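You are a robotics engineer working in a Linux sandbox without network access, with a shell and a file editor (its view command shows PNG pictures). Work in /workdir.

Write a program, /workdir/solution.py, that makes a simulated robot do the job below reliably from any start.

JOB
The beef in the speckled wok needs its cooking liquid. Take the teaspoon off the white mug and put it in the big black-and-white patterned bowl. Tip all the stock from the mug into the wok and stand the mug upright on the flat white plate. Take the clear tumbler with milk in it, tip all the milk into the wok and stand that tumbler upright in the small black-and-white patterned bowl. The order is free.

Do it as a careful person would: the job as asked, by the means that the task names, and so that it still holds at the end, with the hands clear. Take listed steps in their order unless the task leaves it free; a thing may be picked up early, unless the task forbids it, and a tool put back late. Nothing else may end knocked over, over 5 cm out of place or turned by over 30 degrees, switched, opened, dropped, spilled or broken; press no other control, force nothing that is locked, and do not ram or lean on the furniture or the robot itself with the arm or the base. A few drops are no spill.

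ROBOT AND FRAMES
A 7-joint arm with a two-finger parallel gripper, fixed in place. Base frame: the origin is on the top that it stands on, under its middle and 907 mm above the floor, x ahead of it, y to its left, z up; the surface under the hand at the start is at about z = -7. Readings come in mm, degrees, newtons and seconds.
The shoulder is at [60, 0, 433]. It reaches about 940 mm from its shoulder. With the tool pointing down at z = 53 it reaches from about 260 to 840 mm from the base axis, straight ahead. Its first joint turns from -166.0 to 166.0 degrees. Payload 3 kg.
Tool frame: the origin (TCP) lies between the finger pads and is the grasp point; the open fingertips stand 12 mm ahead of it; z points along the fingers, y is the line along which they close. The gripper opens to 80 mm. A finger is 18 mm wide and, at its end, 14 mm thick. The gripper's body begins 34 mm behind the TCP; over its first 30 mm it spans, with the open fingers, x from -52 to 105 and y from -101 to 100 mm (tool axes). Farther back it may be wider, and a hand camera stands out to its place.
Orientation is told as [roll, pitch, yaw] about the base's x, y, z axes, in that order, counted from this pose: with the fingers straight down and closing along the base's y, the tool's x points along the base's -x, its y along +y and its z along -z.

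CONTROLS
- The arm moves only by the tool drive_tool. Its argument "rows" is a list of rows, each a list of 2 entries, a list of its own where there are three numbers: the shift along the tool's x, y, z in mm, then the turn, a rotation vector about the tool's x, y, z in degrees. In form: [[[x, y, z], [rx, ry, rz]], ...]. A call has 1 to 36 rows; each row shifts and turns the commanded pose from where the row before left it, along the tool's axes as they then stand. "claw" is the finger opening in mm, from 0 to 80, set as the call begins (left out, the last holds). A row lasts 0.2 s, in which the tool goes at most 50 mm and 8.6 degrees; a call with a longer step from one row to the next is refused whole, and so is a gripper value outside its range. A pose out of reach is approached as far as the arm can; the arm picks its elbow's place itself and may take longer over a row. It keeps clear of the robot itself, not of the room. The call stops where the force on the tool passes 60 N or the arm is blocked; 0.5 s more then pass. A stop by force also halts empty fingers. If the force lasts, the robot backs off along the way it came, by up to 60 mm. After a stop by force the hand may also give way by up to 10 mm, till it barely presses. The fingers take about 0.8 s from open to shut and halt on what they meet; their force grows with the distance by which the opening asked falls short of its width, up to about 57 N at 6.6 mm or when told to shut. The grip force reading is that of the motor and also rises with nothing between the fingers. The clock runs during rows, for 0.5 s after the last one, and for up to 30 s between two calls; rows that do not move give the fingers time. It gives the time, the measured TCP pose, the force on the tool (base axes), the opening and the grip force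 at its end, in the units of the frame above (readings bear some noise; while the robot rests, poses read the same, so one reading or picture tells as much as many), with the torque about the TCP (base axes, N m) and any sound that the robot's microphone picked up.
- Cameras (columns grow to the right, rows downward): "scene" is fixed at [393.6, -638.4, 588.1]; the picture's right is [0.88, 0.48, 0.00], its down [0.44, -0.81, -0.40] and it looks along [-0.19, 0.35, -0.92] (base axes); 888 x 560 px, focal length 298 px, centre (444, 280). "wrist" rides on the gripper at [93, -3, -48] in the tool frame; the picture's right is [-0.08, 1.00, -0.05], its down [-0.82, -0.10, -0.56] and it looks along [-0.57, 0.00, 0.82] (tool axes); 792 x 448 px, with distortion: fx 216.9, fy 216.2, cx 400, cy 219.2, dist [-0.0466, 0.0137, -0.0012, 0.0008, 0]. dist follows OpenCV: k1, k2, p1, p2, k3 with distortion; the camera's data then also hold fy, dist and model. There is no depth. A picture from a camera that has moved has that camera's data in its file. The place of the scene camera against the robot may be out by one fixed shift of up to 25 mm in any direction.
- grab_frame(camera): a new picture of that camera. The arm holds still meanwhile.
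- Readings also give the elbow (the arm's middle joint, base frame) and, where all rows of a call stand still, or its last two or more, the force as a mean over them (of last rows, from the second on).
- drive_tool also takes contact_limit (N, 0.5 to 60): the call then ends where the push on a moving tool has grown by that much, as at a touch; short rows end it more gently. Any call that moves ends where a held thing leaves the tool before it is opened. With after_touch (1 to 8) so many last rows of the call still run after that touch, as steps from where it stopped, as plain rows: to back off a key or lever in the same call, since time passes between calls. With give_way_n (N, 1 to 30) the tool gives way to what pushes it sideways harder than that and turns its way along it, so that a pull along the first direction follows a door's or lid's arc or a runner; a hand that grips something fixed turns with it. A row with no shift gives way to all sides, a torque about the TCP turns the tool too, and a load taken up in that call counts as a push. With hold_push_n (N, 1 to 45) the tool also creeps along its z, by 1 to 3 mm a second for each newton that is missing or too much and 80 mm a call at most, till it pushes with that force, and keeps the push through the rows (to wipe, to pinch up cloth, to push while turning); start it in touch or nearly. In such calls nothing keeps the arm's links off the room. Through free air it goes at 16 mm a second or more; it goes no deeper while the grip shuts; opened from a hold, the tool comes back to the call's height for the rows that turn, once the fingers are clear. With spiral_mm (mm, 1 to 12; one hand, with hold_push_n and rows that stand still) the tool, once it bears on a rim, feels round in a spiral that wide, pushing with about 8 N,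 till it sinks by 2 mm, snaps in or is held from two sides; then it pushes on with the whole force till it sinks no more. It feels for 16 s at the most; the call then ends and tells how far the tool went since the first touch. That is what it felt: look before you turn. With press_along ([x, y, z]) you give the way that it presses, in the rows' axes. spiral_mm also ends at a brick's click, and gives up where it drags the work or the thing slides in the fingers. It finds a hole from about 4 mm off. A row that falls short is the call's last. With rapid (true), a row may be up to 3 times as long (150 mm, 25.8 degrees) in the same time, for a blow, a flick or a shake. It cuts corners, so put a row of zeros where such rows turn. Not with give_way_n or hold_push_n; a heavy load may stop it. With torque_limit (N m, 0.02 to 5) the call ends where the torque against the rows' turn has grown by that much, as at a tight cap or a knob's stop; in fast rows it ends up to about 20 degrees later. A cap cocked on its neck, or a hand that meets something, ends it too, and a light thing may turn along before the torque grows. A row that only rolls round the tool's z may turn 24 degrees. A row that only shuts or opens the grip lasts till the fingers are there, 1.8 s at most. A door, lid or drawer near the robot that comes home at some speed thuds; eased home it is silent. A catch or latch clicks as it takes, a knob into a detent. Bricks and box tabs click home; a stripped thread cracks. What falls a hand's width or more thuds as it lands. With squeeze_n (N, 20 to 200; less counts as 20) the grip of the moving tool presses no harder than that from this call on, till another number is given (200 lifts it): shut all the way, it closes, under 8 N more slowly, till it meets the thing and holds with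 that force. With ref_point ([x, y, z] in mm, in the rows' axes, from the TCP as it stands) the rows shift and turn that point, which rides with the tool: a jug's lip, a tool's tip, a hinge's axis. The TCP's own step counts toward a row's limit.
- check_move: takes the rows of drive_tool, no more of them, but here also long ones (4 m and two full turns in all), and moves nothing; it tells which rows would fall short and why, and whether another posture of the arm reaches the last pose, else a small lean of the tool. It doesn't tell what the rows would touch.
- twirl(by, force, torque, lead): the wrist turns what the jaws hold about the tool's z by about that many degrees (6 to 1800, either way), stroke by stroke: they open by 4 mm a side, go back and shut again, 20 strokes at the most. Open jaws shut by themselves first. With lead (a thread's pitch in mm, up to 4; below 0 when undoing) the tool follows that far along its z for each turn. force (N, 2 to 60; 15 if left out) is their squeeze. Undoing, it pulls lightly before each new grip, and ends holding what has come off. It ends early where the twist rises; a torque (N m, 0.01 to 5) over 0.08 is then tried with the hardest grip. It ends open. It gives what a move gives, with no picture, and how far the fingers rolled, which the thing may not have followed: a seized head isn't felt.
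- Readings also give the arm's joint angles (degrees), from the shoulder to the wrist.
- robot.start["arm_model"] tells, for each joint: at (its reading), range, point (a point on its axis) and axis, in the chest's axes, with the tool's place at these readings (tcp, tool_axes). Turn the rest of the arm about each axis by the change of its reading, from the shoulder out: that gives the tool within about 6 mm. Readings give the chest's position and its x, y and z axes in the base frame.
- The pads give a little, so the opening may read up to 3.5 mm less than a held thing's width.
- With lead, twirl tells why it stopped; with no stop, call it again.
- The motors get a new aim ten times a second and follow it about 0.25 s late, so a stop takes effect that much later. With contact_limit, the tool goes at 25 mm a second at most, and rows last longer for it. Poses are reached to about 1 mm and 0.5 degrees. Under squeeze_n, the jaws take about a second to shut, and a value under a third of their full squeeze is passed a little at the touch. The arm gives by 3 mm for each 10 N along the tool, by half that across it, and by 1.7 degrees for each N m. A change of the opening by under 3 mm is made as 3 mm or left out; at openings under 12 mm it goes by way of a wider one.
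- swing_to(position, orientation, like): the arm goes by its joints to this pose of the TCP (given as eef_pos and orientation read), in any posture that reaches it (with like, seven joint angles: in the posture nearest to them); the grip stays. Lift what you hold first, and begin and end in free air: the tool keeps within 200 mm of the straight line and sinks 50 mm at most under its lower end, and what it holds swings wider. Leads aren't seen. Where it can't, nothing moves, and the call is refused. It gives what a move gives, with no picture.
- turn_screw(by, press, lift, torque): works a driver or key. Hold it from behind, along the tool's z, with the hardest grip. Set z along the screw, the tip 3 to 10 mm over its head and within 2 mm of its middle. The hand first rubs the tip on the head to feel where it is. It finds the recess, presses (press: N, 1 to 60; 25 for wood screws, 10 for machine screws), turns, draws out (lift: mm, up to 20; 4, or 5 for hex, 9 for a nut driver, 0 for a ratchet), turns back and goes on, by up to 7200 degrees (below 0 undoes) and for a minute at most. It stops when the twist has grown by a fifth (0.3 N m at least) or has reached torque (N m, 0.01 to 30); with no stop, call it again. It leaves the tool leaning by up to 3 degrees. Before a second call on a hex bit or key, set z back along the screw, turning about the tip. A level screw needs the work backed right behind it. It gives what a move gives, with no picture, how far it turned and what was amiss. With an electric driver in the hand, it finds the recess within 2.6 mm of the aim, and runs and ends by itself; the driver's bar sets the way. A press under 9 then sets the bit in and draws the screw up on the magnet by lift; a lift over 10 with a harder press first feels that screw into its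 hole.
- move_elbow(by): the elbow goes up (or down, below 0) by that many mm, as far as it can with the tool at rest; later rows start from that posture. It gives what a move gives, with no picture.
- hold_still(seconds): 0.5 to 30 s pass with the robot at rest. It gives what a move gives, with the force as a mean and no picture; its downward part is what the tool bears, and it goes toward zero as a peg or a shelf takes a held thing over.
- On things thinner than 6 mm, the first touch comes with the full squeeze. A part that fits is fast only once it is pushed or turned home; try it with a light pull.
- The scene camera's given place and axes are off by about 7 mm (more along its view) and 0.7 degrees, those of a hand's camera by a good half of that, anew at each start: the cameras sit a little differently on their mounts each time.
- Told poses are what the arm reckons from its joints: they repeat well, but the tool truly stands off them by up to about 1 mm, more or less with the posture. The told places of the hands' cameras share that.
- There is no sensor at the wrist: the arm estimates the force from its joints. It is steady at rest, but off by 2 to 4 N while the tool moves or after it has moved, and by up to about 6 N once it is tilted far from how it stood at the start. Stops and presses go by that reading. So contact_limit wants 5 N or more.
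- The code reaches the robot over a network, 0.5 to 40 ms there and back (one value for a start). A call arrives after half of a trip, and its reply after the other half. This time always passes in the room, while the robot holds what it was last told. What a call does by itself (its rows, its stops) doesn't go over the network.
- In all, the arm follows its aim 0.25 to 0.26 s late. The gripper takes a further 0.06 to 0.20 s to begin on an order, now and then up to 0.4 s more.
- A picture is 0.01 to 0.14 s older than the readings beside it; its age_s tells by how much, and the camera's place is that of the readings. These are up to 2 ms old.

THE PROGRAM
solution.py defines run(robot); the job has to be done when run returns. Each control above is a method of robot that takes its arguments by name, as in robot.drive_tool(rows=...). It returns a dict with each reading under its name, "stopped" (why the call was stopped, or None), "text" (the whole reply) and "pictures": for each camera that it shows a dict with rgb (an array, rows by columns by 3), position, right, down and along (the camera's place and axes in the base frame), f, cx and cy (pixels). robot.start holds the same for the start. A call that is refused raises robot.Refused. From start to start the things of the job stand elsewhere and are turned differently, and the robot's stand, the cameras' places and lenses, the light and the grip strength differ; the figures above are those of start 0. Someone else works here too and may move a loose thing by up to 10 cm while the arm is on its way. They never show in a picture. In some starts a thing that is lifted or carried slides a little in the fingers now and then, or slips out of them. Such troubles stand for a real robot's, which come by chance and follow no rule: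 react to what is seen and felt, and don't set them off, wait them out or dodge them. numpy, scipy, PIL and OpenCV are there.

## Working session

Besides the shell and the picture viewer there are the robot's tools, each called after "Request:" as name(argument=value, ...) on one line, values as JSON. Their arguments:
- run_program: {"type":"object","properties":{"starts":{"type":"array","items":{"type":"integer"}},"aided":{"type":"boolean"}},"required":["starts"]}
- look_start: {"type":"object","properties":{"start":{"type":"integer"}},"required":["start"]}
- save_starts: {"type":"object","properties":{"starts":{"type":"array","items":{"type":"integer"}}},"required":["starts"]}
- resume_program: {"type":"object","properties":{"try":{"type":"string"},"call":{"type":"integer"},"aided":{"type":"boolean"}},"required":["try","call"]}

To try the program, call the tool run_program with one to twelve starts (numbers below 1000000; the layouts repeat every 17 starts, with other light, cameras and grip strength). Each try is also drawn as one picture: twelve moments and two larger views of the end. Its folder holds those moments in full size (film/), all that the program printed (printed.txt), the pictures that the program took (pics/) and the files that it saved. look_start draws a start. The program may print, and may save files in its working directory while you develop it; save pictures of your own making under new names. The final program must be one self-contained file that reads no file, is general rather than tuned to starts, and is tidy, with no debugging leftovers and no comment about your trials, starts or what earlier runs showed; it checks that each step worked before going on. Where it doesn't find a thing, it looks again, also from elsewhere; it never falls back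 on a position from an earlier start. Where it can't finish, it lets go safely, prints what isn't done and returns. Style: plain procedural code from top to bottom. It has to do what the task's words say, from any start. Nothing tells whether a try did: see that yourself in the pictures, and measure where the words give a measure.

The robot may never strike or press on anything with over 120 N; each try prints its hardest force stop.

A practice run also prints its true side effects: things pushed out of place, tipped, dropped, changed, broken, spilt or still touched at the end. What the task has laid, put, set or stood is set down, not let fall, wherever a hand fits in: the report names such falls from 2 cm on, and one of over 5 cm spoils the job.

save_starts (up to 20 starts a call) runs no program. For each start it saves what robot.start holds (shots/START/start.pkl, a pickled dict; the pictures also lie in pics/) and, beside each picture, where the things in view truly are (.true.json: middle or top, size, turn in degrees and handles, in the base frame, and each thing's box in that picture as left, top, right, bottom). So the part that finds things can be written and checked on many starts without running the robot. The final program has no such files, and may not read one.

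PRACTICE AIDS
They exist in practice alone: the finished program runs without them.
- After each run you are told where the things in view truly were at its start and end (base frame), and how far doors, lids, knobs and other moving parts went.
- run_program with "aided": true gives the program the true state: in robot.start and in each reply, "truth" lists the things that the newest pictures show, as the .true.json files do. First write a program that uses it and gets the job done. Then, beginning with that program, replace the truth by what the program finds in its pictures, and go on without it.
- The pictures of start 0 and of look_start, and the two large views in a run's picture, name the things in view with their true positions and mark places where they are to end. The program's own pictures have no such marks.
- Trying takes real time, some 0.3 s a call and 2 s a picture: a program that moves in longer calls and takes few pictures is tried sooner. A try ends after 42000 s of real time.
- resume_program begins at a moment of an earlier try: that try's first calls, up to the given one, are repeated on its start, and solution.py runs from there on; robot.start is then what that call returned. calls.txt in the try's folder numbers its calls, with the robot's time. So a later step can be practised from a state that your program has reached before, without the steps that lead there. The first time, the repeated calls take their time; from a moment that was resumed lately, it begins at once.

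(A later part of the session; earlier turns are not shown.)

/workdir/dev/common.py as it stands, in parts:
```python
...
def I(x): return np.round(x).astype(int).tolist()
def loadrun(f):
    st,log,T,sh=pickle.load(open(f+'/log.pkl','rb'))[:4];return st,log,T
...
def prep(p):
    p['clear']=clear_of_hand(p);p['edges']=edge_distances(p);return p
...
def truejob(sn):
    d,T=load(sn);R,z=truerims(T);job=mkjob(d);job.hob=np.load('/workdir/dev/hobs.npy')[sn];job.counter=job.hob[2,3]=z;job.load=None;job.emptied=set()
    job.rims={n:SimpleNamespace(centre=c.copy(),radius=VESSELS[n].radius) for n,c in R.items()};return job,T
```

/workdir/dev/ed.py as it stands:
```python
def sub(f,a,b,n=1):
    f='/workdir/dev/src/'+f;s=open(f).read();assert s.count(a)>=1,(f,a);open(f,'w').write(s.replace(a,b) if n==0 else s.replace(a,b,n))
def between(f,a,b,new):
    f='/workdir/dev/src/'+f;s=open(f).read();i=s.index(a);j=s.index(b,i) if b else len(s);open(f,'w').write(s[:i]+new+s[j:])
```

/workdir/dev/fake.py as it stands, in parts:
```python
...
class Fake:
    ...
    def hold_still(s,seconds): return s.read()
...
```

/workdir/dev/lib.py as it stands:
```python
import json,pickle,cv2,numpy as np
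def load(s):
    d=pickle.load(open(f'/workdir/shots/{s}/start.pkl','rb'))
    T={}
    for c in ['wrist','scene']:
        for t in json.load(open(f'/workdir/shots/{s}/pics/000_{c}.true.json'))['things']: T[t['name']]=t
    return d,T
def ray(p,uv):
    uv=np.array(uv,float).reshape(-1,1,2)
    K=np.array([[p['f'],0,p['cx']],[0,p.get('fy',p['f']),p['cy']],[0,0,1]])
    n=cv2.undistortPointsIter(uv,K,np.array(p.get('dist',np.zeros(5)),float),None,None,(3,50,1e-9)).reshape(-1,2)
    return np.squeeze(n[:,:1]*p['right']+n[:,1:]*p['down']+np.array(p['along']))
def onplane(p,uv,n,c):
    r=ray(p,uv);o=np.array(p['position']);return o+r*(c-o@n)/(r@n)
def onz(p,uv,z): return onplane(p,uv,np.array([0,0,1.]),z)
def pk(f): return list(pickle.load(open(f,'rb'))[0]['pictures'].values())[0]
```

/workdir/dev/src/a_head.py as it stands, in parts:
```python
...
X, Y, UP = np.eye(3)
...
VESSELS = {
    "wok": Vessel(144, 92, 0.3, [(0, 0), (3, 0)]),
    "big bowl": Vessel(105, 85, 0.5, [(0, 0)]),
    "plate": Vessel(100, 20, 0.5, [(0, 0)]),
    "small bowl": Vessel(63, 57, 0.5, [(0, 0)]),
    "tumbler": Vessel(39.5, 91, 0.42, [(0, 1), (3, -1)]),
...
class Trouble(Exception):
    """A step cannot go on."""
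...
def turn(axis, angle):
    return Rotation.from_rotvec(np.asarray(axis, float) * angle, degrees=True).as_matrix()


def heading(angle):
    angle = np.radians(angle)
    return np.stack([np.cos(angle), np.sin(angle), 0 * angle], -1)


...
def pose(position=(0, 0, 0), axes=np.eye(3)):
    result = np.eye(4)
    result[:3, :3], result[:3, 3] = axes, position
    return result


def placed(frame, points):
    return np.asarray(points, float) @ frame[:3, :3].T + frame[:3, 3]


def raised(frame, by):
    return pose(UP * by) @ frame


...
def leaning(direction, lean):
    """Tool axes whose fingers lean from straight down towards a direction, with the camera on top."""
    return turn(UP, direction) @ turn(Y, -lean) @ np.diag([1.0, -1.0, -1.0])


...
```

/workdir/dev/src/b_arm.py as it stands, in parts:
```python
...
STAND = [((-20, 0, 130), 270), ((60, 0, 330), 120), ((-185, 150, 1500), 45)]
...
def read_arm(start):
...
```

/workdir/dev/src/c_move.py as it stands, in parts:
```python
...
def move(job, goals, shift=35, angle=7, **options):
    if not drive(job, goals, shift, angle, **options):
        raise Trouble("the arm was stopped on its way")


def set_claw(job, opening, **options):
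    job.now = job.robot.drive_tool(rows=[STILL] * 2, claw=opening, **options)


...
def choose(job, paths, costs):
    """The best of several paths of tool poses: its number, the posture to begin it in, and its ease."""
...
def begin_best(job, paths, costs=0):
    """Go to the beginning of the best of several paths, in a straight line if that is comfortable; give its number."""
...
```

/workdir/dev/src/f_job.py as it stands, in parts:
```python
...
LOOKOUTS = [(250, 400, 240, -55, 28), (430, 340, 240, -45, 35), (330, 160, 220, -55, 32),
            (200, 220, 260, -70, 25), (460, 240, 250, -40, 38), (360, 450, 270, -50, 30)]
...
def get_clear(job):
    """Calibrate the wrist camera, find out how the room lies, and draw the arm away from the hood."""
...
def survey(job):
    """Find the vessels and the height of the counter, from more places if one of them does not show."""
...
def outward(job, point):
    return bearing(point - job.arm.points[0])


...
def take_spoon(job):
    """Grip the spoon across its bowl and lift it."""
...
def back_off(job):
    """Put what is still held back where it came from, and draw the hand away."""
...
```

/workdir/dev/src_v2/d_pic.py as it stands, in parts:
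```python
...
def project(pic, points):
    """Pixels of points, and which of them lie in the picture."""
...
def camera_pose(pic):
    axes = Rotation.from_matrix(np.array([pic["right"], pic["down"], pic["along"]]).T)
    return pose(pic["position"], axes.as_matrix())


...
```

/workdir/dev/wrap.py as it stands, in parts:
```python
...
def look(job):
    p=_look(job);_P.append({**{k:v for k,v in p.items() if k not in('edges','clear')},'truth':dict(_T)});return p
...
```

View /workdir/dev/o.png

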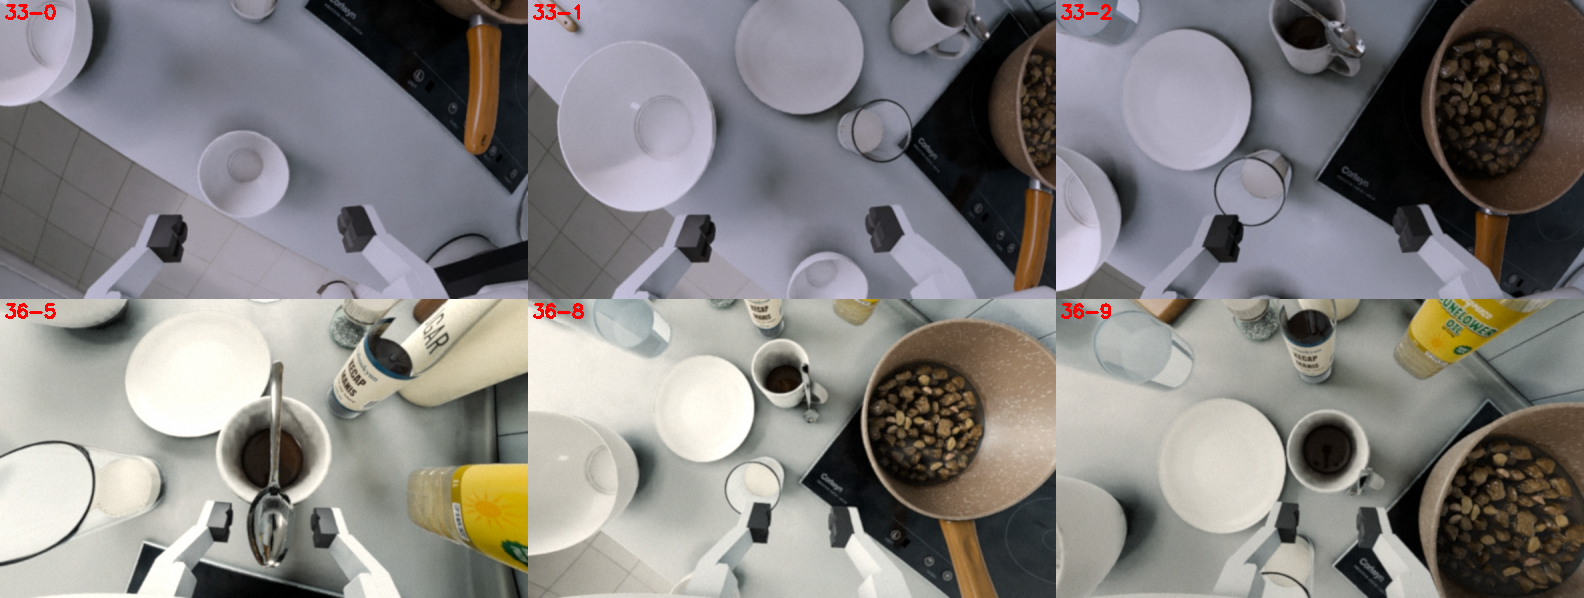

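```bash
cd /workdir/dev; cat > t33.py <<'E'
from common import *
import common
common.TRACE=lambda *a:None
st,log,T=loadrun('../runs/020_start33');p0=prep(log[0]);cam=np.linalg.inv(p0['tool'])@camera_pose(p0)
def view(tool):
    c=tool@cam;return dict(p0,position=c[:3,3],right=c[:3,0],down=c[:3,1],along=c[:3,2])
J=[truejob(s)[0] for s in range(17)];rng=np.random.default_rng(0)
C={n:np.array([placed(np.linalg.inv(j.hob),j.rims[n].centre) for j in J]) for n in VESSELS}
print({n:(I(c.min(0)[:2]),I(c.max(0)[:2])) for n,c in C.items()})
def cover(L,d):
    o=[]
    for n,c in C.items():
        c=(c[:,None]+heading(np.arange(0,360,30))*d).reshape(-1,3);ring=c[:,None]+heading(np.arange(0,360,15))*VESSELS[n].radius;s=[]
        for l in L:
            px,ins=project(view(pose(l[:3],leaning(*l[3:]))),ring);px=np.rint(px).astype(int)*ins[...,None];s.append((ins&(p0['clear'][px[...,1],px[...,0]]>0)).mean(1))
        o.append('%s %.2f/%.1f'%(n[:3],np.max(s,0).min(),np.sum(s,0).mean()))
    return o
def easy(L):
    o=[]
    for j in J:
        j.posts=STAND+[(placed(j.hob,[400,200,130]),420)];j.load=None
        o.append(choose(j,[[j.hob@pose(l[:3],leaning(*l[3:])) for l in L]],[0])[2])
    return I(o)
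for L in [LOOKOUTS[:3],LOOKOUTS[3:]]+[eval(a) for a in sys.argv[1:]]: print(L,'\n ',*cover(L,20),'\n ',*cover(L,100),'\n ',easy(L))
E
python t33.py "[(250, 400, 240, -55, 28), (440, 340, 250, -40, 38), (320, 110, 240, -50, 38)]" "[(230, 130, 260, -55, 35), (480, 240, 250, -30, 38), (390, 480, 270, -35, 30)]"
```

```text
{'wok': ([121, -63], [199, -20]), 'big bowl': ([491, 385], [644, 467]), 'plate': ([516, 154], [565, 214]), 'small bowl': ([175, 385], [401, 481]), 'tumbler': ([336, 178], [401, 233]), 'mug': ([384, 8], [433, 69])}
[(250, 400, 240, -55, 28), (430, 340, 240, -45, 35), (330, 160, 220, -55, 32)] 
  wok 0.46/1.2 big 0.79/1.7 pla 0.79/1.8 sma 0.88/1.8 tum 1.00/2.0 mug 0.38/1.6 
  wok 0.33/1.0 big 0.46/1.5 pla 0.54/1.7 sma 0.67/1.7 tum 0.79/2.1 mug 0.00/1.2 
  [25, 25, 25, 25, 25, 25, 25, 25, 25, 25, 25, 25, 25, 25, 25, 25, 25]
[(200, 220, 260, -70, 25), (460, 240, 250, -40, 38), (360, 450, 270, -50, 30)] 
  wok 0.42/1.1 big 0.67/1.9 pla 1.00/2.0 sma 0.71/1.7 tum 1.00/2.4 mug 1.00/1.0 
  wok 0.25/1.0 big 0.54/1.8 pla 0.71/1.9 sma 0.62/1.8 tum 0.83/2.3 mug 0.67/1.3 
  [25, 25, 25, 25, 25, 25, 25, 25, 25, 25, 25, 25, 25, 25, 25, 25, 25]
[(250, 400, 240, -55, 28), (440, 340, 250, -40, 38), (320, 110, 240, -50, 38)] 
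  wok 0.71/1.4 big 0.79/1.6 pla 1.00/2.0 sma 0.88/1.6 tum 0.75/1.8 mug 1.00/2.0 
  wok 0.42/1.3 big 0.62/1.5 pla 0.75/1.9 sma 0.67/1.5 tum 0.67/2.0 mug 0.33/1.7 
  [24, 11, 12, 17, 7, 18, 20, 14, -18, 8, 13, 21, 10, 25, -11, 0, 22]
[(230, 130, 260, -55, 35), (480, 240, 250, -30, 38), (390, 480, 270, -35, 30)] 
  wok 0.71/1.3 big 0.67/1.7 pla 1.00/2.4 sma 0.29/1.2 tum 1.00/2.6 mug 1.00/2.0 
  wok 0.50/1.3 big 0.62/1.6 pla 0.79/2.2 sma 0.25/1.4 tum 1.00/2.4 mug 1.00/1.9 
  [18, 18, 7, 12, 7, 11, 17, 13, -22, 0, 24, 13, 5, 25, -14, -1, 14]
```

```bash
cd /workdir/dev; sed '$d' t33.py > t34.py; cat >> t34.py <<'E'
def cov(L,d):
    o=[]
    for n,c in C.items():
        c=(c[:,None]+heading(np.arange(0,360,45))*d).reshape(-1,3);ring=c[:,None]+heading(np.arange(0,360,15))*VESSELS[n].radius;s=[]
        for l in L:
            px,ins=project(view(pose(l[:3],leaning(*l[3:]))),ring);px=np.rint(px).astype(int)*ins[...,None];s.append((ins&(p0['clear'][px[...,1],px[...,0]]>0)).mean(1))
        v=np.max(s,0)+.5*np.minimum(np.sum(s,0),2);o.append((v.min()+v.mean())/4*(2 if n=='mug' else 1))
    return sum(o)
JA=J;J=[J[i] for i in(8,14)];top=float(sys.argv[1])
def f(L):
    c=cov(L,25)+.6*cov(L,110)
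    return c if c<b else c+.05*min(min(easy(L))-12,0)
L=np.array(LOOKOUTS[:3] if top<280 else [LOOKOUTS[i] for i in(3,4,5)],float);b=-9;b=f(L);t0=time.time()
while time.time()-t0<150:
    M=np.round((L+rng.normal(size=L.shape)*[15,15,10,6,3]*(rng.random(L.shape)<.25))/5)*5;M[:,2]=M[:,2].clip(210,top);v=f(M)
    if v>b: b,L=v,M
J=JA;print(I(L),'\n ',*cover(L,20),'\n ',*cover(L,100),'\n ',easy(L))
E
(python t34.py 250 > /tmp/a.txt &  python t34.py 300 > /tmp/b.txt; wait); tail -n4 /tmp/a.txt /tmp/b.txt
```

```text
==> /tmp/a.txt <==
[[75, 685, 245, -40, 75], [140, 520, 250, -35, 70], [425, 550, 250, -95, 70]] 
  wok 1.00/2.6 big 1.00/2.9 pla 1.00/3.0 sma 1.00/2.9 tum 1.00/3.0 mug 1.00/3.0 
  wok 1.00/2.6 big 1.00/2.9 pla 1.00/3.0 sma 1.00/2.9 tum 1.00/3.0 mug 1.00/3.0 
  [9, -1560, 22, -557, 19, 19, -10, 9, 18, 19, -2295, 21, 20, 21, 16, 18, 13]

==> /tmp/b.txt <==
[[380, 95, 300, -65, -10], [295, 270, 300, -65, 55], [175, 475, 300, -35, 65]] 
  wok 1.00/2.5 big 1.00/2.8 pla 1.00/2.7 sma 1.00/2.3 tum 1.00/3.0 mug 1.00/2.4 
  wok 1.00/2.5 big 1.00/2.5 pla 1.00/2.7 sma 1.00/2.3 tum 1.00/3.0 mug 1.00/2.5 
  [10, -66, 12, 24, 20, 2, 14, 12, 13, 9, -82, 8, 18, -9223372036854775808, 13, 17, -6]/workdir/dev/common.py:6: RuntimeWarning: invalid value encountered in cast
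  def I(x): return np.round(x).astype(int).tolist()
```

```bash
cd /workdir/dev; sed -i 's/\[LOOKOUTS\[:3\],LOOKOUTS\[3:\]\]+//' t33.py; (python t33.py "[(250, 400, 240, -55, 33), (430, 320, 245, -45, 35), (345, 115, 230, -55, 31)]" > /tmp/a.txt & python t33.py "[(290, 70, 250, -50, 28), (470, 220, 250, -40, 36), (360, 450, 270, -50, 30)]" > /tmp/b.txt; wait); tail -qn4 /tmp/a.txt /tmp/b.txt
```

```text
[(250, 400, 240, -55, 33), (430, 320, 245, -45, 35), (345, 115, 230, -55, 31)] 
  wok 0.62/1.5 big 0.71/1.7 pla 1.00/2.0 sma 0.83/1.7 tum 0.79/2.1 mug 0.83/1.9 
  wok 0.46/1.2 big 0.54/1.6 pla 0.62/1.9 sma 0.58/1.6 tum 0.96/2.1 mug 0.00/1.5 
  [25, 25, 25, 25, 25, 25, 25, 25, 25, 25, 24, 25, 25, 25, 25, 25, 25]
[(290, 70, 250, -50, 28), (470, 220, 250, -40, 36), (360, 450, 270, -50, 30)] 
  wok 0.79/1.6 big 0.67/1.7 pla 1.00/2.2 sma 0.62/1.2 tum 0.71/2.1 mug 1.00/2.0 
  wok 0.62/1.5 big 0.54/1.6 pla 0.75/2.1 sma 0.33/1.4 tum 1.00/2.2 mug 0.75/1.8 
  [11, 10, 5, 7, 4, 9, 11, 8, -6, 2, 13, 10, 7, 21, 1, 3, 12]
```

```bash
cd /workdir/dev; python - <<'E'
from ed import *
between('f_job.py','LOOKOUTS = [','\n\n\ndef lookouts','''LOOKOUTS = [(250, 400, 240, -55, 33), (430, 320, 245, -45, 35), (345, 115, 230, -55, 31),
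            (300, 70, 245, -50, 27), (470, 220, 250, -40, 36), (360, 450, 270, -50, 30)]''')
between('e_find.py','        found |= seen.all(1)','    return found','''        white = seen & (rim > 1.5 * np.percentile(middle, 40, axis=1, keepdims=True) + 0.12)
        found |= white.sum(1) >= np.maximum(0.6 * seen.sum(1), 5)
''')
E
cat > drop.py <<'E'


def _run(robot):
    job = SimpleNamespace(robot=robot, arm=read_arm(robot.start), now=robot.start, counter=-6, rims={}, posts=STAND,
                          task=None, worked_on=set(), emptied=set(), settled=set(), mug_is_free=False, load=None,
                          camera_shift=np.zeros(3), random=np.random.default_rng(0))
    global pick_up
    def pick_up(job,name,place,grip):
        set_claw(job,0);job.place=place[:3,3]
        move(job,[raised(place@grip,np.random.default_rng().uniform(20,32))],8)
        set_claw(job,job.now['opening']+3);set_claw(job,38);raise Trouble('')
    get_clear(job);survey(job)
    with suppress(Trouble): take_spoon(job)
    back_off(job);job.worked_on=set()
    c=job.rims['mug'].centre;d=outward(job,c)
    P=[pose(c+turn(UP,d)@o,leaning(d-15,l)) for o,l in(((-110,70,90),30),((-130,-80,85),30),((-30,-20,100),28))]
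    begin_best(job,[P]);look(job)
    for p in P[1:]: move(job,[p],claw=80);look(job)
    job.robot.hold_still(seconds=0.5)
E
./build.sh wrap.py drop.py
```

```text
1127 ../solution.py
```

Request:
run_program(starts=[0,1,2,3,4,6,7,8,9,11], aided=true)

```text
start 0: the program ran to its end; ended at 40 s after 28 calls; force stops 0; side effects: none; picture: runs/021_start0/film.png
truly, at the start (base frame, mm): teaspoon middle [276.0, -766.0, 94.0], turned 115.0 degrees; serving bowl middle [655.0, -615.0, 35.0], turned 143.0 degrees; mug middle [268.0, -750.0, 40.0], turned 115.0 degrees; speckled wok middle [33.0, -566.0, 51.0], turned 72.0 degrees; side plate middle [460.0, -744.0, 3.0], turned 126.0 degrees; tumbler middle [344.0, -621.0, 39.0], turned 131.0 degrees; cereal bowl middle [389.0, -397.0, 22.0], turned 136.0 degrees
truly, at the end (base frame, mm): teaspoon middle [206.0, -649.0, 2.0], turned -37.0 degrees; serving bowl middle [655.0, -615.0, 35.0], turned 143.0 degrees; mug middle [268.0, -750.0, 40.0], turned 115.0 degrees; speckled wok middle [33.0, -566.0, 51.0], turned 72.0 degrees; side plate middle [460.0, -744.0, 3.0], turned 126.0 degrees; tumbler middle [344.0, -621.0, 39.0], turned 131.0 degrees; cereal bowl middle [389.0, -397.0, 22.0], turned 136.0 degrees; lid middle [309.0, -886.0, 171.0], turned 137.0 degrees; sweet soy bottle middle [309.0, -886.0, 84.0], turned 137.0 degrees; beef chunk middle [78.0, -716.0, 28.0], turned 22.0 degrees; sunflower oil bottle middle [166.0, -949.0, 129.0], turned 112.0 degrees; beef chunk middle [87.0, -691.0, 20.0], turned 160.0 degrees; shallot slice middle [69.0, -672.0, 25.0], turned -178.0 degrees; shallot slice middle [63.0, -687.0, 26.0], turned 144.0 degrees; beef chunk middle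 [82.0, -659.0, 17.0], turned 117.0 degrees; beef chunk middle [58.0, -707.0, 17.0], turned 105.0 degrees
truly, parts that move: left zone key slides from 0 (shut) to 2 (open) mm: -0 at the start, -0 to -0 on the way, -0 at the end; minus key slides from 0 (shut) to 2 (open) mm: -0 at the start, -0 to -0 on the way, -0 at the end

start 1: the program ran to its end; ended at 33 s after 21 calls; force stops 0; side effects: none; picture: runs/021_start1/film.png
truly, at the start (base frame, mm): teaspoon middle [787.0, 172.0, 92.0], turned -135.0 degrees; serving bowl middle [696.0, 582.0, 33.0], turned 101.0 degrees; mug middle [774.0, 159.0, 38.0], turned -135.0 degrees; speckled wok middle [585.0, -29.0, 49.0], turned 168.0 degrees; side plate middle [814.0, 349.0, 1.0], turned -121.0 degrees; tumbler middle [649.0, 251.0, 37.0], turned -139.0 degrees; cereal bowl middle [419.0, 344.0, 20.0], turned -32.0 degrees
truly, at the end (base frame, mm): teaspoon middle [798.0, 61.0, -2.0], turned -75.0 degrees; serving bowl middle [696.0, 582.0, 33.0], turned 101.0 degrees; mug middle [774.0, 160.0, 38.0], turned -136.0 degrees; speckled wok middle [585.0, -29.0, 49.0], turned 168.0 degrees; side plate middle [814.0, 349.0, 1.0], turned -121.0 degrees; tumbler middle [649.0, 251.0, 37.0], turned -139.0 degrees; cereal bowl middle [419.0, 344.0, 20.0], turned -32.0 degrees; beef chunk middle [693.0, 54.0, 24.0], turned 148.0 degrees; beef chunk middle [728.0, 33.0, 26.0], turned 118.0 degrees; beef chunk middle [738.0, 31.0, 17.0], turned 42.0 degrees; beef chunk middle [702.0, 39.0, 18.0], turned -104.0 degrees; beef chunk middle [685.0, 48.0, 17.0], turned 178.0 degrees; garlic slice middle [720.0, 23.0, 12.0], turned 164.0 degrees; shallot slice middle [701.0, 15.0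, 24.0], turned -120.0 degrees; beef chunk middle [749.0, 11.0, 16.0], turned -74.0 degrees; beef chunk middle [722.0, 12.0, 15.0], turned -158.0 degrees
truly, parts that move: top hob unit pan drawer slides from 0 (shut) to 475 (open) mm: 0 at the start, 0 to 0 on the way, 0 at the end; left zone key slides from 0 (shut) to 2 (open) mm: -0 at the start, -0 to -0 on the way, -0 at the end; minus key slides from 0 (shut) to 2 (open) mm: -0 at the start, -0 to -0 on the way, -0 at the end
Traceback (most recent call last):
  File "solution.py", line 1106, in run
    try: _run(_Robot(robot))
         ~~~~^^^^^^^^^^^^^^^
  File "solution.py", line 1125, in _run
    begin_best(job,[P]);look(job)
    ~~~~~~~~~~^^^^^^^^^
  File "solution.py", line 426, in begin_best
    raise Trouble("the arm has no room for a move")
<run_path>.Trouble: the arm has no room for a move

start 2: the program ran to its end; ended at 46 s after 28 calls; force stops 0; side effects: none; picture: runs/021_start2/film.png
truly, at the start (base frame, mm): teaspoon middle [365.0, -713.0, 94.0], turned 153.0 degrees; serving bowl middle [722.0, -552.0, 35.0], turned 134.0 degrees; mug middle [349.0, -705.0, 40.0], turned 153.0 degrees; speckled wok middle [99.0, -556.0, 51.0], turned 97.0 degrees; side plate middle [520.0, -672.0, 3.0], turned 153.0 degrees; tumbler middle [404.0, -546.0, 39.0], turned 147.0 degrees; cereal bowl middle [508.0, -316.0, 22.0], turned -165.0 degrees; left zone key middle [144.0, -425.0, -2.0], slid to -0.0 (shut 0.0, open 2.0); minus key middle [69.0, -366.0, -2.0], slid to -0.0 (shut 0.0, open 2.0); plus key middle [30.0, -335.0, -2.0], slid to -0.0 (shut 0.0, open 2.0)
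truly, at the end (base frame, mm): teaspoon middle [227.0, -760.0, 0.0], turned -143.0 degrees; serving bowl middle [722.0, -552.0, 35.0], turned 134.0 degrees; mug middle [349.0, -705.0, 40.0], turned 153.0 degrees; speckled wok middle [99.0, -556.0, 51.0], turned 97.0 degrees; side plate middle [520.0, -672.0, 3.0], turned 153.0 degrees; tumbler middle [404.0, -546.0, 39.0], turned 147.0 degrees; cereal bowl middle [508.0, -316.0, 22.0], turned -165.0 degrees; lid middle [399.0, -841.0, 171.0], turned 175.0 degrees; sweet soy bottle middle [399.0, -841.0, 84.0], turned 175.0 degrees; beef chunk middle [203.0, -672.0, 28.0], turned 47.0 degrees; beef chunk middle [189.0, -699.0, 18.0], turned -145.0 degrees; beef chunk middle [185.0, -712.0, 26.0], turned 40.0 degrees; lid middle [232.0, -882.0, 260.0], turned 147.0 degrees; sunflower oil bottle middle [232.0, -882.0, 129.0], turned 147.0 degrees; beef chunk middle [181.0, -672.0, 17.0], turned 130.0 degrees; beef chunk middle [174.0, -688.0, 17.0], turned -168.0 degrees
truly, parts that move: left zone key slides from 0 (shut) to 2 (open) mm: -0 at the start, -0 to -0 on the way, -0 at the end; minus key slides from 0 (shut) to 2 (open) mm: -0 at the start, -0 to -0 on the way, -0 at the end; plus key slides from 0 (shut) to 2 (open) mm: -0 at the start, -0 to -0 on the way, -0 at the end; right zone key slides from 0 (shut) to 2 (open) mm: -0 at the start, -0 to -0 on the way, -0 at the end

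start 3: the program ran to its end; ended at 41 s after 29 calls; force stops 0; side effects: none; picture: runs/021_start3/film.png
truly, at the start (base frame, mm): teaspoon middle [750.0, -375.0, 96.0], turned 174.0 degrees; serving bowl middle [877.0, 68.0, 38.0], turned 117.0 degrees; mug middle [732.0, -373.0, 43.0], turned 174.0 degrees; speckled wok middle [458.0, -359.0, 54.0], turned 117.0 degrees; side plate middle [888.0, -215.0, 6.0], turned -174.0 degrees; tumbler middle [688.0, -220.0, 42.0], turned 164.0 degrees; cereal bowl middle [602.0, 72.0, 24.0], turned 101.0 degrees
truly, at the end (base frame, mm): teaspoon middle [646.0, -296.0, 5.0], turned 138.0 degrees; serving bowl middle [877.0, 68.0, 38.0], turned 117.0 degrees; mug middle [732.0, -373.0, 43.0], turned 174.0 degrees; speckled wok middle [458.0, -359.0, 54.0], turned 117.0 degrees; side plate middle [888.0, -215.0, 6.0], turned -174.0 degrees; tumbler middle [688.0, -220.0, 42.0], turned 164.0 degrees; cereal bowl middle [602.0, 72.0, 24.0], turned 101.0 degrees; sunflower oil bottle middle [810.0, -506.0, 132.0], turned 165.0 degrees; lid middle [913.0, -388.0, 174.0], turned 162.0 degrees; beef chunk middle [590.0, -391.0, 28.0], turned 97.0 degrees; beef chunk middle [596.0, -432.0, 30.0], turned 67.0 degrees; beef chunk middle [584.0, -408.0, 23.0], turned -155.0 degrees; beef chunk middle [581.0, -388.0, 22.0], turned 126.0 degrees; beef chunk middle [592.0, -462.0, 21.0], turned -125.0 degrees; beef chunk middle [593.0, -476.0, 29.0], turned 60.0 degrees; beef chunk middle [576.0, -440.0, 20.0], turned 151.0 degrees
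truly, parts that move: top hob unit pan drawer slides from 0 (shut) to 475 (open) mm: 0 at the start, 0 to 0 on the way, 0 at the end; left zone key slides from 0 (shut) to 2 (open) mm: -0 at the start, -0 to -0 on the way, -0 at the end; minus key slides from 0 (shut) to 2 (open) mm: -0 at the start, -0 to -0 on the way, -0 at the end

start 4: the program ran to its end; ended at 47 s after 29 calls; force stops 0; side effects: teaspoon was dropped, not set down; teaspoon was let fall 5 cm into its place; picture: runs/021_start4/film.png
truly, at the start (base frame, mm): teaspoon middle [297.0, -744.0, 96.0], turned 125.0 degrees; serving bowl middle [691.0, -572.0, 38.0], turned -51.0 degrees; mug middle [287.0, -729.0, 43.0], turned 125.0 degrees; speckled wok middle [75.0, -543.0, 53.0], turned 82.0 degrees; side plate middle [490.0, -700.0, 5.0], turned 144.0 degrees; tumbler middle [386.0, -560.0, 41.0], turned 149.0 degrees; cereal bowl middle [488.0, -408.0, 24.0], turned 82.0 degrees; shallot slice middle [32.0, -532.0, 26.0], turned -175.0 degrees; garlic slice middle [62.0, -554.0, 27.0], turned -167.0 degrees; shallot slice middle [34.0, -565.0, 28.0], turned -169.0 degrees; beef chunk middle [50.0, -539.0, 22.0], turned 130.0 degrees; beef chunk middle [30.0, -546.0, 22.0], turned 165.0 degrees; beef chunk middle [10.0, -545.0, 22.0], turned 67.0 degrees; garlic slice middle [26.0, -586.0, 28.0], turned 68.0 degrees; beef chunk middle [34.0, -564.0, 16.0], turned -168.0 degrees; beef chunk middle [17.0, -566.0, 17.0], turned -157.0 degrees
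truly, at the end (base frame, mm): teaspoon middle [290.0, -636.0, 2.0], turned 80.0 degrees; serving bowl middle [691.0, -572.0, 38.0], turned -51.0 degrees; mug middle [287.0, -729.0, 43.0], turned 125.0 degrees; speckled wok middle [75.0, -543.0, 53.0], turned 82.0 degrees; side plate middle [490.0, -700.0, 5.0], turned 144.0 degrees; tumbler middle [386.0, -560.0, 41.0], turned 149.0 degrees; cereal bowl middle [488.0, -408.0, 24.0], turned 82.0 degrees; sunflower oil bottle middle [231.0, -891.0, 132.0], turned -173.0 degrees; beef chunk middle [146.0, -682.0, 30.0], turned 32.0 degrees; beef chunk middle [165.0, -645.0, 28.0], turned 62.0 degrees; beef chunk middle [151.0, -656.0, 22.0], turned 170.0 degrees; beef chunk middle [125.0, -705.0, 20.0], turned -160.0 degrees; beef chunk middle [118.0, -717.0, 29.0], turned 25.0 degrees; shallot slice middle [127.0, -656.0, 28.0], turned 154.0 degrees; beef chunk middle [125.0, -677.0, 19.0], turned 116.0 degrees; beef chunk middle [114.0, -690.0, 19.0], turned 177.0 degrees
truly, parts that move: left zone key slides from 0 (shut) to 2 (open) mm: -0 at the start, -0 to -0 on the way, -0 at the end; minus key slides from 0 (shut) to 2 (open) mm: -0 at the start, -0 to -0 on the way, -0 at the end

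start 6: the program ran to its end; ended at 47 s after 28 calls; force stops 0; side effects: teaspoon was let fall 4 cm into its place; picture: runs/021_start6/film.png
truly, at the start (base frame, mm): teaspoon middle [728.0, -385.0, 95.0], turned -174.0 degrees; serving bowl middle [832.0, -19.0, 37.0], turned -2.0 degrees; mug middle [710.0, -387.0, 42.0], turned -174.0 degrees; speckled wok middle [428.0, -392.0, 52.0], turned 118.0 degrees; side plate middle [886.0, -237.0, 4.0], turned 179.0 degrees; tumbler middle [683.0, -228.0, 40.0], turned 169.0 degrees; cereal bowl middle [540.0, 52.0, 23.0], turned -7.0 degrees
truly, at the end (base frame, mm): teaspoon middle [610.0, -385.0, 4.0], turned 163.0 degrees; serving bowl middle [832.0, -19.0, 37.0], turned -2.0 degrees; mug middle [710.0, -387.0, 42.0], turned -174.0 degrees; speckled wok middle [428.0, -392.0, 52.0], turned 118.0 degrees; side plate middle [886.0, -237.0, 4.0], turned 179.0 degrees; tumbler middle [683.0, -228.0, 40.0], turned 169.0 degrees; cereal bowl middle [540.0, 52.0, 23.0], turned -7.0 degrees; sunflower oil bottle middle [806.0, -525.0, 131.0], turned 179.0 degrees; beef chunk middle [560.0, -423.0, 27.0], turned 98.0 degrees; beef chunk middle [567.0, -463.0, 29.0], turned 68.0 degrees; beef chunk middle [555.0, -439.0, 21.0], turned -154.0 degrees; shallot slice middle [536.0, -454.0, 27.0], turned -170.0 degrees; shallot slice middle [529.0, -439.0, 27.0], turned -132.0 degrees; beef chunk middle [562.0, -494.0, 19.0], turned -124.0 degrees; beef chunk middle [546.0, -472.0, 18.0], turned 151.0 degrees; lid middle [930.0, -428.0, 173.0], turned 150.0 degrees
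truly, parts that move: top hob unit pan drawer slides from 0 (shut) to 475 (open) mm: 0 at the start, 0 to 0 on the way, 0 at the end; left zone key slides from 0 (shut) to 2 (open) mm: -0 at the start, -0 to -0 on the way, -0 at the end; minus key slides from 0 (shut) to 2 (open) mm: -0 at the start, -0 to -0 on the way, -0 at the end

start 7: the program ran to its end; ended at 43 s after 27 calls; force stops 0; side effects: teaspoon was dropped, not set down; teaspoon was let fall 5 cm into its place; picture: runs/021_start7/film.png
truly, at the start (base frame, mm): teaspoon middle [753.0, -411.0, 92.0], turned -174.0 degrees; serving bowl middle [946.0, -61.0, 34.0], turned -125.0 degrees; mug middle [735.0, -413.0, 39.0], turned -174.0 degrees; speckled wok middle [458.0, -419.0, 49.0], turned 131.0 degrees; side plate middle [864.0, -282.0, 1.0], turned 166.0 degrees; tumbler middle [694.0, -250.0, 37.0], turned 160.0 degrees; cereal bowl middle [697.0, -5.0, 20.0], turned 76.0 degrees; left zone key middle [417.0, -287.0, -4.0], slid to -0.0 (shut 0.0, open 2.0); minus key middle [322.0, -278.0, -4.0], slid to -0.0 (shut 0.0, open 2.0); garlic slice middle [458.0, -435.0, 24.0], turned -118.0 degrees; shallot slice middle [421.0, -444.0, 22.0], turned -126.0 degrees; beef chunk middle [438.0, -434.0, 18.0], turned 179.0 degrees; beef chunk middle [481.0, -415.0, 15.0], turned -167.0 degrees; beef chunk middle [507.0, -405.0, 15.0], turned -171.0 degrees; plus key middle [273.0, -273.0, -4.0], slid to -0.0 (shut 0.0, open 2.0); shallot slice middle [448.0, -464.0, 24.0], turned -120.0 degrees
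truly, at the end (base frame, mm): teaspoon middle [698.0, -401.0, 56.0], turned 177.0 degrees; serving bowl middle [946.0, -61.0, 34.0], turned -125.0 degrees; mug middle [735.0, -413.0, 39.0], turned -174.0 degrees; speckled wok middle [458.0, -419.0, 49.0], turned 131.0 degrees; side plate middle [864.0, -282.0, 1.0], turned 166.0 degrees; tumbler middle [694.0, -250.0, 37.0], turned 160.0 degrees; cereal bowl middle [697.0, -5.0, 20.0], turned 76.0 degrees; lid middle [864.0, -493.0, 170.0], turned 177.0 degrees; sunflower oil bottle middle [804.0, -572.0, 128.0], turned 165.0 degrees; beef chunk middle [610.0, -456.0, 26.0], turned 81.0 degrees; beef chunk middle [594.0, -418.0, 24.0], turned 111.0 degrees; sweet soy bottle middle [864.0, -493.0, 83.0], turned 177.0 degrees; beef chunk middle [617.0, -500.0, 25.0], turned 74.0 degrees; beef chunk middle [613.0, -487.0, 17.0], turned -111.0 degrees; beef chunk middle [593.0, -435.0, 19.0], turned -141.0 degrees; beef chunk middle [584.0, -418.0, 17.0], turned 140.0 degrees
truly, parts that move: left zone key slides from 0 (shut) to 2 (open) mm: -0 at the start, -0 to -0 on the way, -0 at the end; minus key slides from 0 (shut) to 2 (open) mm: -0 at the start, -0 to -0 on the way, -0 at the end; plus key slides from 0 (shut) to 2 (open) mm: -0 at the start, -0 to -0 on the way, -0 at the end; right zone key slides from 0 (shut) to 2 (open) mm: -0 at the start, -0 to -0 on the way, -0 at the end; top hob unit pan drawer slides from 0 (shut) to 475 (open) mm: 0 at the start, 0 to 0 on the way, 0 at the end

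start 8: the program ran to its end; ended at 35 s after 21 calls; force stops 0; side effects: teaspoon was dropped, not set down; teaspoon was let fall 6 cm into its place; picture: runs/021_start8/film.png
truly, at the start (base frame, mm): teaspoon middle [732.0, -311.0, 93.0], turned -168.0 degrees; serving bowl middle [904.0, 43.0, 35.0], turned -82.0 degrees; mug middle [715.0, -315.0, 40.0], turned -168.0 degrees; speckled wok middle [415.0, -336.0, 50.0], turned 122.0 degrees; side plate middle [837.0, -177.0, 2.0], turned -163.0 degrees; tumbler middle [679.0, -162.0, 38.0], turned 173.0 degrees; cereal bowl middle [473.0, 34.0, 21.0], turned 171.0 degrees
truly, at the end (base frame, mm): teaspoon middle [611.0, -296.0, 2.0], turned 160.0 degrees; serving bowl middle [904.0, 43.0, 35.0], turned -82.0 degrees; mug middle [715.0, -315.0, 40.0], turned -168.0 degrees; speckled wok middle [415.0, -336.0, 50.0], turned 122.0 degrees; side plate middle [837.0, -177.0, 2.0], turned -163.0 degrees; tumbler middle [679.0, -162.0, 38.0], turned 173.0 degrees; cereal bowl middle [473.0, 34.0, 21.0], turned 171.0 degrees; sunflower oil bottle middle [769.0, -484.0, 129.0], turned 136.0 degrees; beef chunk middle [559.0, -396.0, 27.0], turned 72.0 degrees; lid middle [769.0, -484.0, 260.0], turned 136.0 degrees; lid middle [911.0, -376.0, 171.0], turned 178.0 degrees; beef chunk middle [524.0, -445.0, 31.0], turned 28.0 degrees; sweet soy bottle middle [911.0, -376.0, 84.0], turned 178.0 degrees; beef chunk middle [478.0, -384.0, 16.0], turned 135.0 degrees; beef chunk middle [483.0, -438.0, 17.0], turned 147.0 degrees; beef chunk middle [446.0, -390.0, 17.0], turned -167.0 degrees
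truly, parts that move: top hob unit pan drawer slides from 0 (shut) to 475 (open) mm: 0 at the start, 0 to 0 on the way, 0 at the end; left zone key slides from 0 (shut) to 2 (open) mm: -0 at the start, -0 to -0 on the way, -0 at the end; minus key slides from 0 (shut) to 2 (open) mm: -0 at the start, -0 to -0 on the way, -0 at the end; plus key slides from 0 (shut) to 2 (open) mm: -0 at the start, -0 to -0 on the way, -0 at the end
Traceback (most recent call last):
  File "solution.py", line 1106, in run
    try: _run(_Robot(robot))
         ~~~~^^^^^^^^^^^^^^^
  File "solution.py", line 1125, in _run
    begin_best(job,[P]);look(job)
    ~~~~~~~~~~^^^^^^^^^
  File "solution.py", line 426, in begin_best
    raise Trouble("the arm has no room for a move")
<run_path>.Trouble: the arm has no room for a move

start 9: the program ran to its end; ended at 40 s after 29 calls; force stops 0; side effects: teaspoon was let fall 2 cm into its place; picture: runs/021_start9/film.png
truly, at the start (base frame, mm): teaspoon middle [303.0, -729.0, 95.0], turned 133.0 degrees; serving bowl middle [693.0, -614.0, 36.0], turned 141.0 degrees; mug middle [291.0, -715.0, 41.0], turned 133.0 degrees; speckled wok middle [88.0, -562.0, 52.0], turned 79.0 degrees; side plate middle [484.0, -748.0, 4.0], turned 148.0 degrees; tumbler middle [382.0, -617.0, 40.0], turned 135.0 degrees; cereal bowl middle [445.0, -406.0, 23.0], turned -125.0 degrees; left zone key middle [125.0, -448.0, -1.0], slid to -0.0 (shut 0.0, open 2.0); garlic slice middle [75.0, -572.0, 26.0], turned -170.0 degrees; shallot slice middle [45.0, -548.0, 24.0], turned -178.0 degrees; beef chunk middle [63.0, -556.0, 20.0], turned 127.0 degrees; beef chunk middle [105.0, -578.0, 17.0], turned 141.0 degrees; shallot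 slice middle [45.0, -582.0, 27.0], turned -172.0 degrees; beef chunk middle [129.0, -592.0, 17.0], turned 137.0 degrees; beef chunk middle [43.0, -563.0, 21.0], turned 162.0 degrees; beef chunk middle [163.0, -610.0, 20.0], turned -158.0 degrees
truly, at the end (base frame, mm): teaspoon middle [301.0, -730.0, 95.0], turned 134.0 degrees; serving bowl middle [693.0, -614.0, 36.0], turned 141.0 degrees; mug middle [291.0, -715.0, 41.0], turned 133.0 degrees; speckled wok middle [88.0, -562.0, 52.0], turned 79.0 degrees; side plate middle [484.0, -748.0, 4.0], turned 148.0 degrees; tumbler middle [382.0, -617.0, 40.0], turned 135.0 degrees; cereal bowl middle [445.0, -406.0, 23.0], turned -125.0 degrees; lid middle [243.0, -879.0, 261.0], turned 103.0 degrees; sunflower oil bottle middle [243.0, -879.0, 130.0], turned 103.0 degrees; beef chunk middle [172.0, -669.0, 27.0], turned 59.0 degrees; beef chunk middle [151.0, -705.0, 29.0], turned 29.0 degrees; beef chunk middle [166.0, -661.0, 20.0], turned 88.0 degrees; lid middle [392.0, -879.0, 172.0], turned 117.0 degrees; beef chunk middle [157.0, -678.0, 21.0], turned 167.0 degrees; shallot slice middle [134.0, -678.0, 27.0], turned 151.0 degrees; shallot slice middle [137.0, -662.0, 26.0], turned -170.0 degrees
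truly, parts that move: left zone key slides from 0 (shut) to 2 (open) mm: -0 at the start, -0 to -0 on the way, -0 at the end; minus key slides from 0 (shut) to 2 (open) mm: -0 at the start, -0 to -0 on the way, -0 at the end; plus key slides from 0 (shut) to 2 (open) mm: -0 at the start, -0 to -0 on the way, -0 at the end; right zone key slides from 0 (shut) to 2 (open) mm: -0 at the start, -0 to -0 on the way, -0 at the end

start 11: the program ran to its end; ended at 35 s after 28 calls; force stops 0; side effects: none; picture: runs/021_start11/film.png
truly, at the start (base frame, mm): teaspoon middle [349.0, -725.0, 92.0], turned 136.0 degrees; serving bowl middle [727.0, -528.0, 33.0], turned -135.0 degrees; mug middle [336.0, -712.0, 38.0], turned 137.0 degrees; speckled wok middle [82.0, -552.0, 49.0], turned 83.0 degrees; side plate middle [549.0, -704.0, 1.0], turned 143.0 degrees; tumbler middle [417.0, -591.0, 37.0], turned 154.0 degrees; cereal bowl middle [499.0, -384.0, 20.0], turned 50.0 degrees
truly, at the end (base frame, mm): teaspoon middle [349.0, -724.0, 92.0], turned 137.0 degrees; serving bowl middle [727.0, -528.0, 33.0], turned -135.0 degrees; mug middle [336.0, -712.0, 38.0], turned 137.0 degrees; speckled wok middle [82.0, -552.0, 49.0], turned 83.0 degrees; side plate middle [549.0, -704.0, 1.0], turned 143.0 degrees; tumbler middle [417.0, -591.0, 37.0], turned 154.0 degrees; cereal bowl middle [499.0, -384.0, 20.0], turned 50.0 degrees; sunflower oil bottle middle [275.0, -876.0, 127.0], turned -155.0 degrees; sweet soy bottle middle [403.0, -877.0, 82.0], turned -179.0 degrees; beef chunk middle [156.0, -690.0, 26.0], turned 33.0 degrees; beef chunk middle [160.0, -663.0, 18.0], turned 171.0 degrees; shallot slice middle [136.0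, -664.0, 24.0], turned 155.0 degrees; shallot slice middle [139.0, -648.0, 23.0], turned -166.0 degrees; beef chunk middle [135.0, -685.0, 15.0], turned 116.0 degrees; beef chunk middle [128.0, -725.0, 24.0], turned 26.0 degrees; beef chunk middle [138.0, -664.0, 12.0], turned 155.0 degrees
truly, parts that move: top hob unit pan drawer slides from 0 (shut) to 475 (open) mm: 0 at the start, 0 to 0 on the way, 0 at the end; left zone key slides from 0 (shut) to 2 (open) mm: -0 at the start, -0 to -0 on the way, -0 at the end; minus key slides from 0 (shut) to 2 (open) mm: -0 at the start, -0 to -0 on the way, -0 at the end
```

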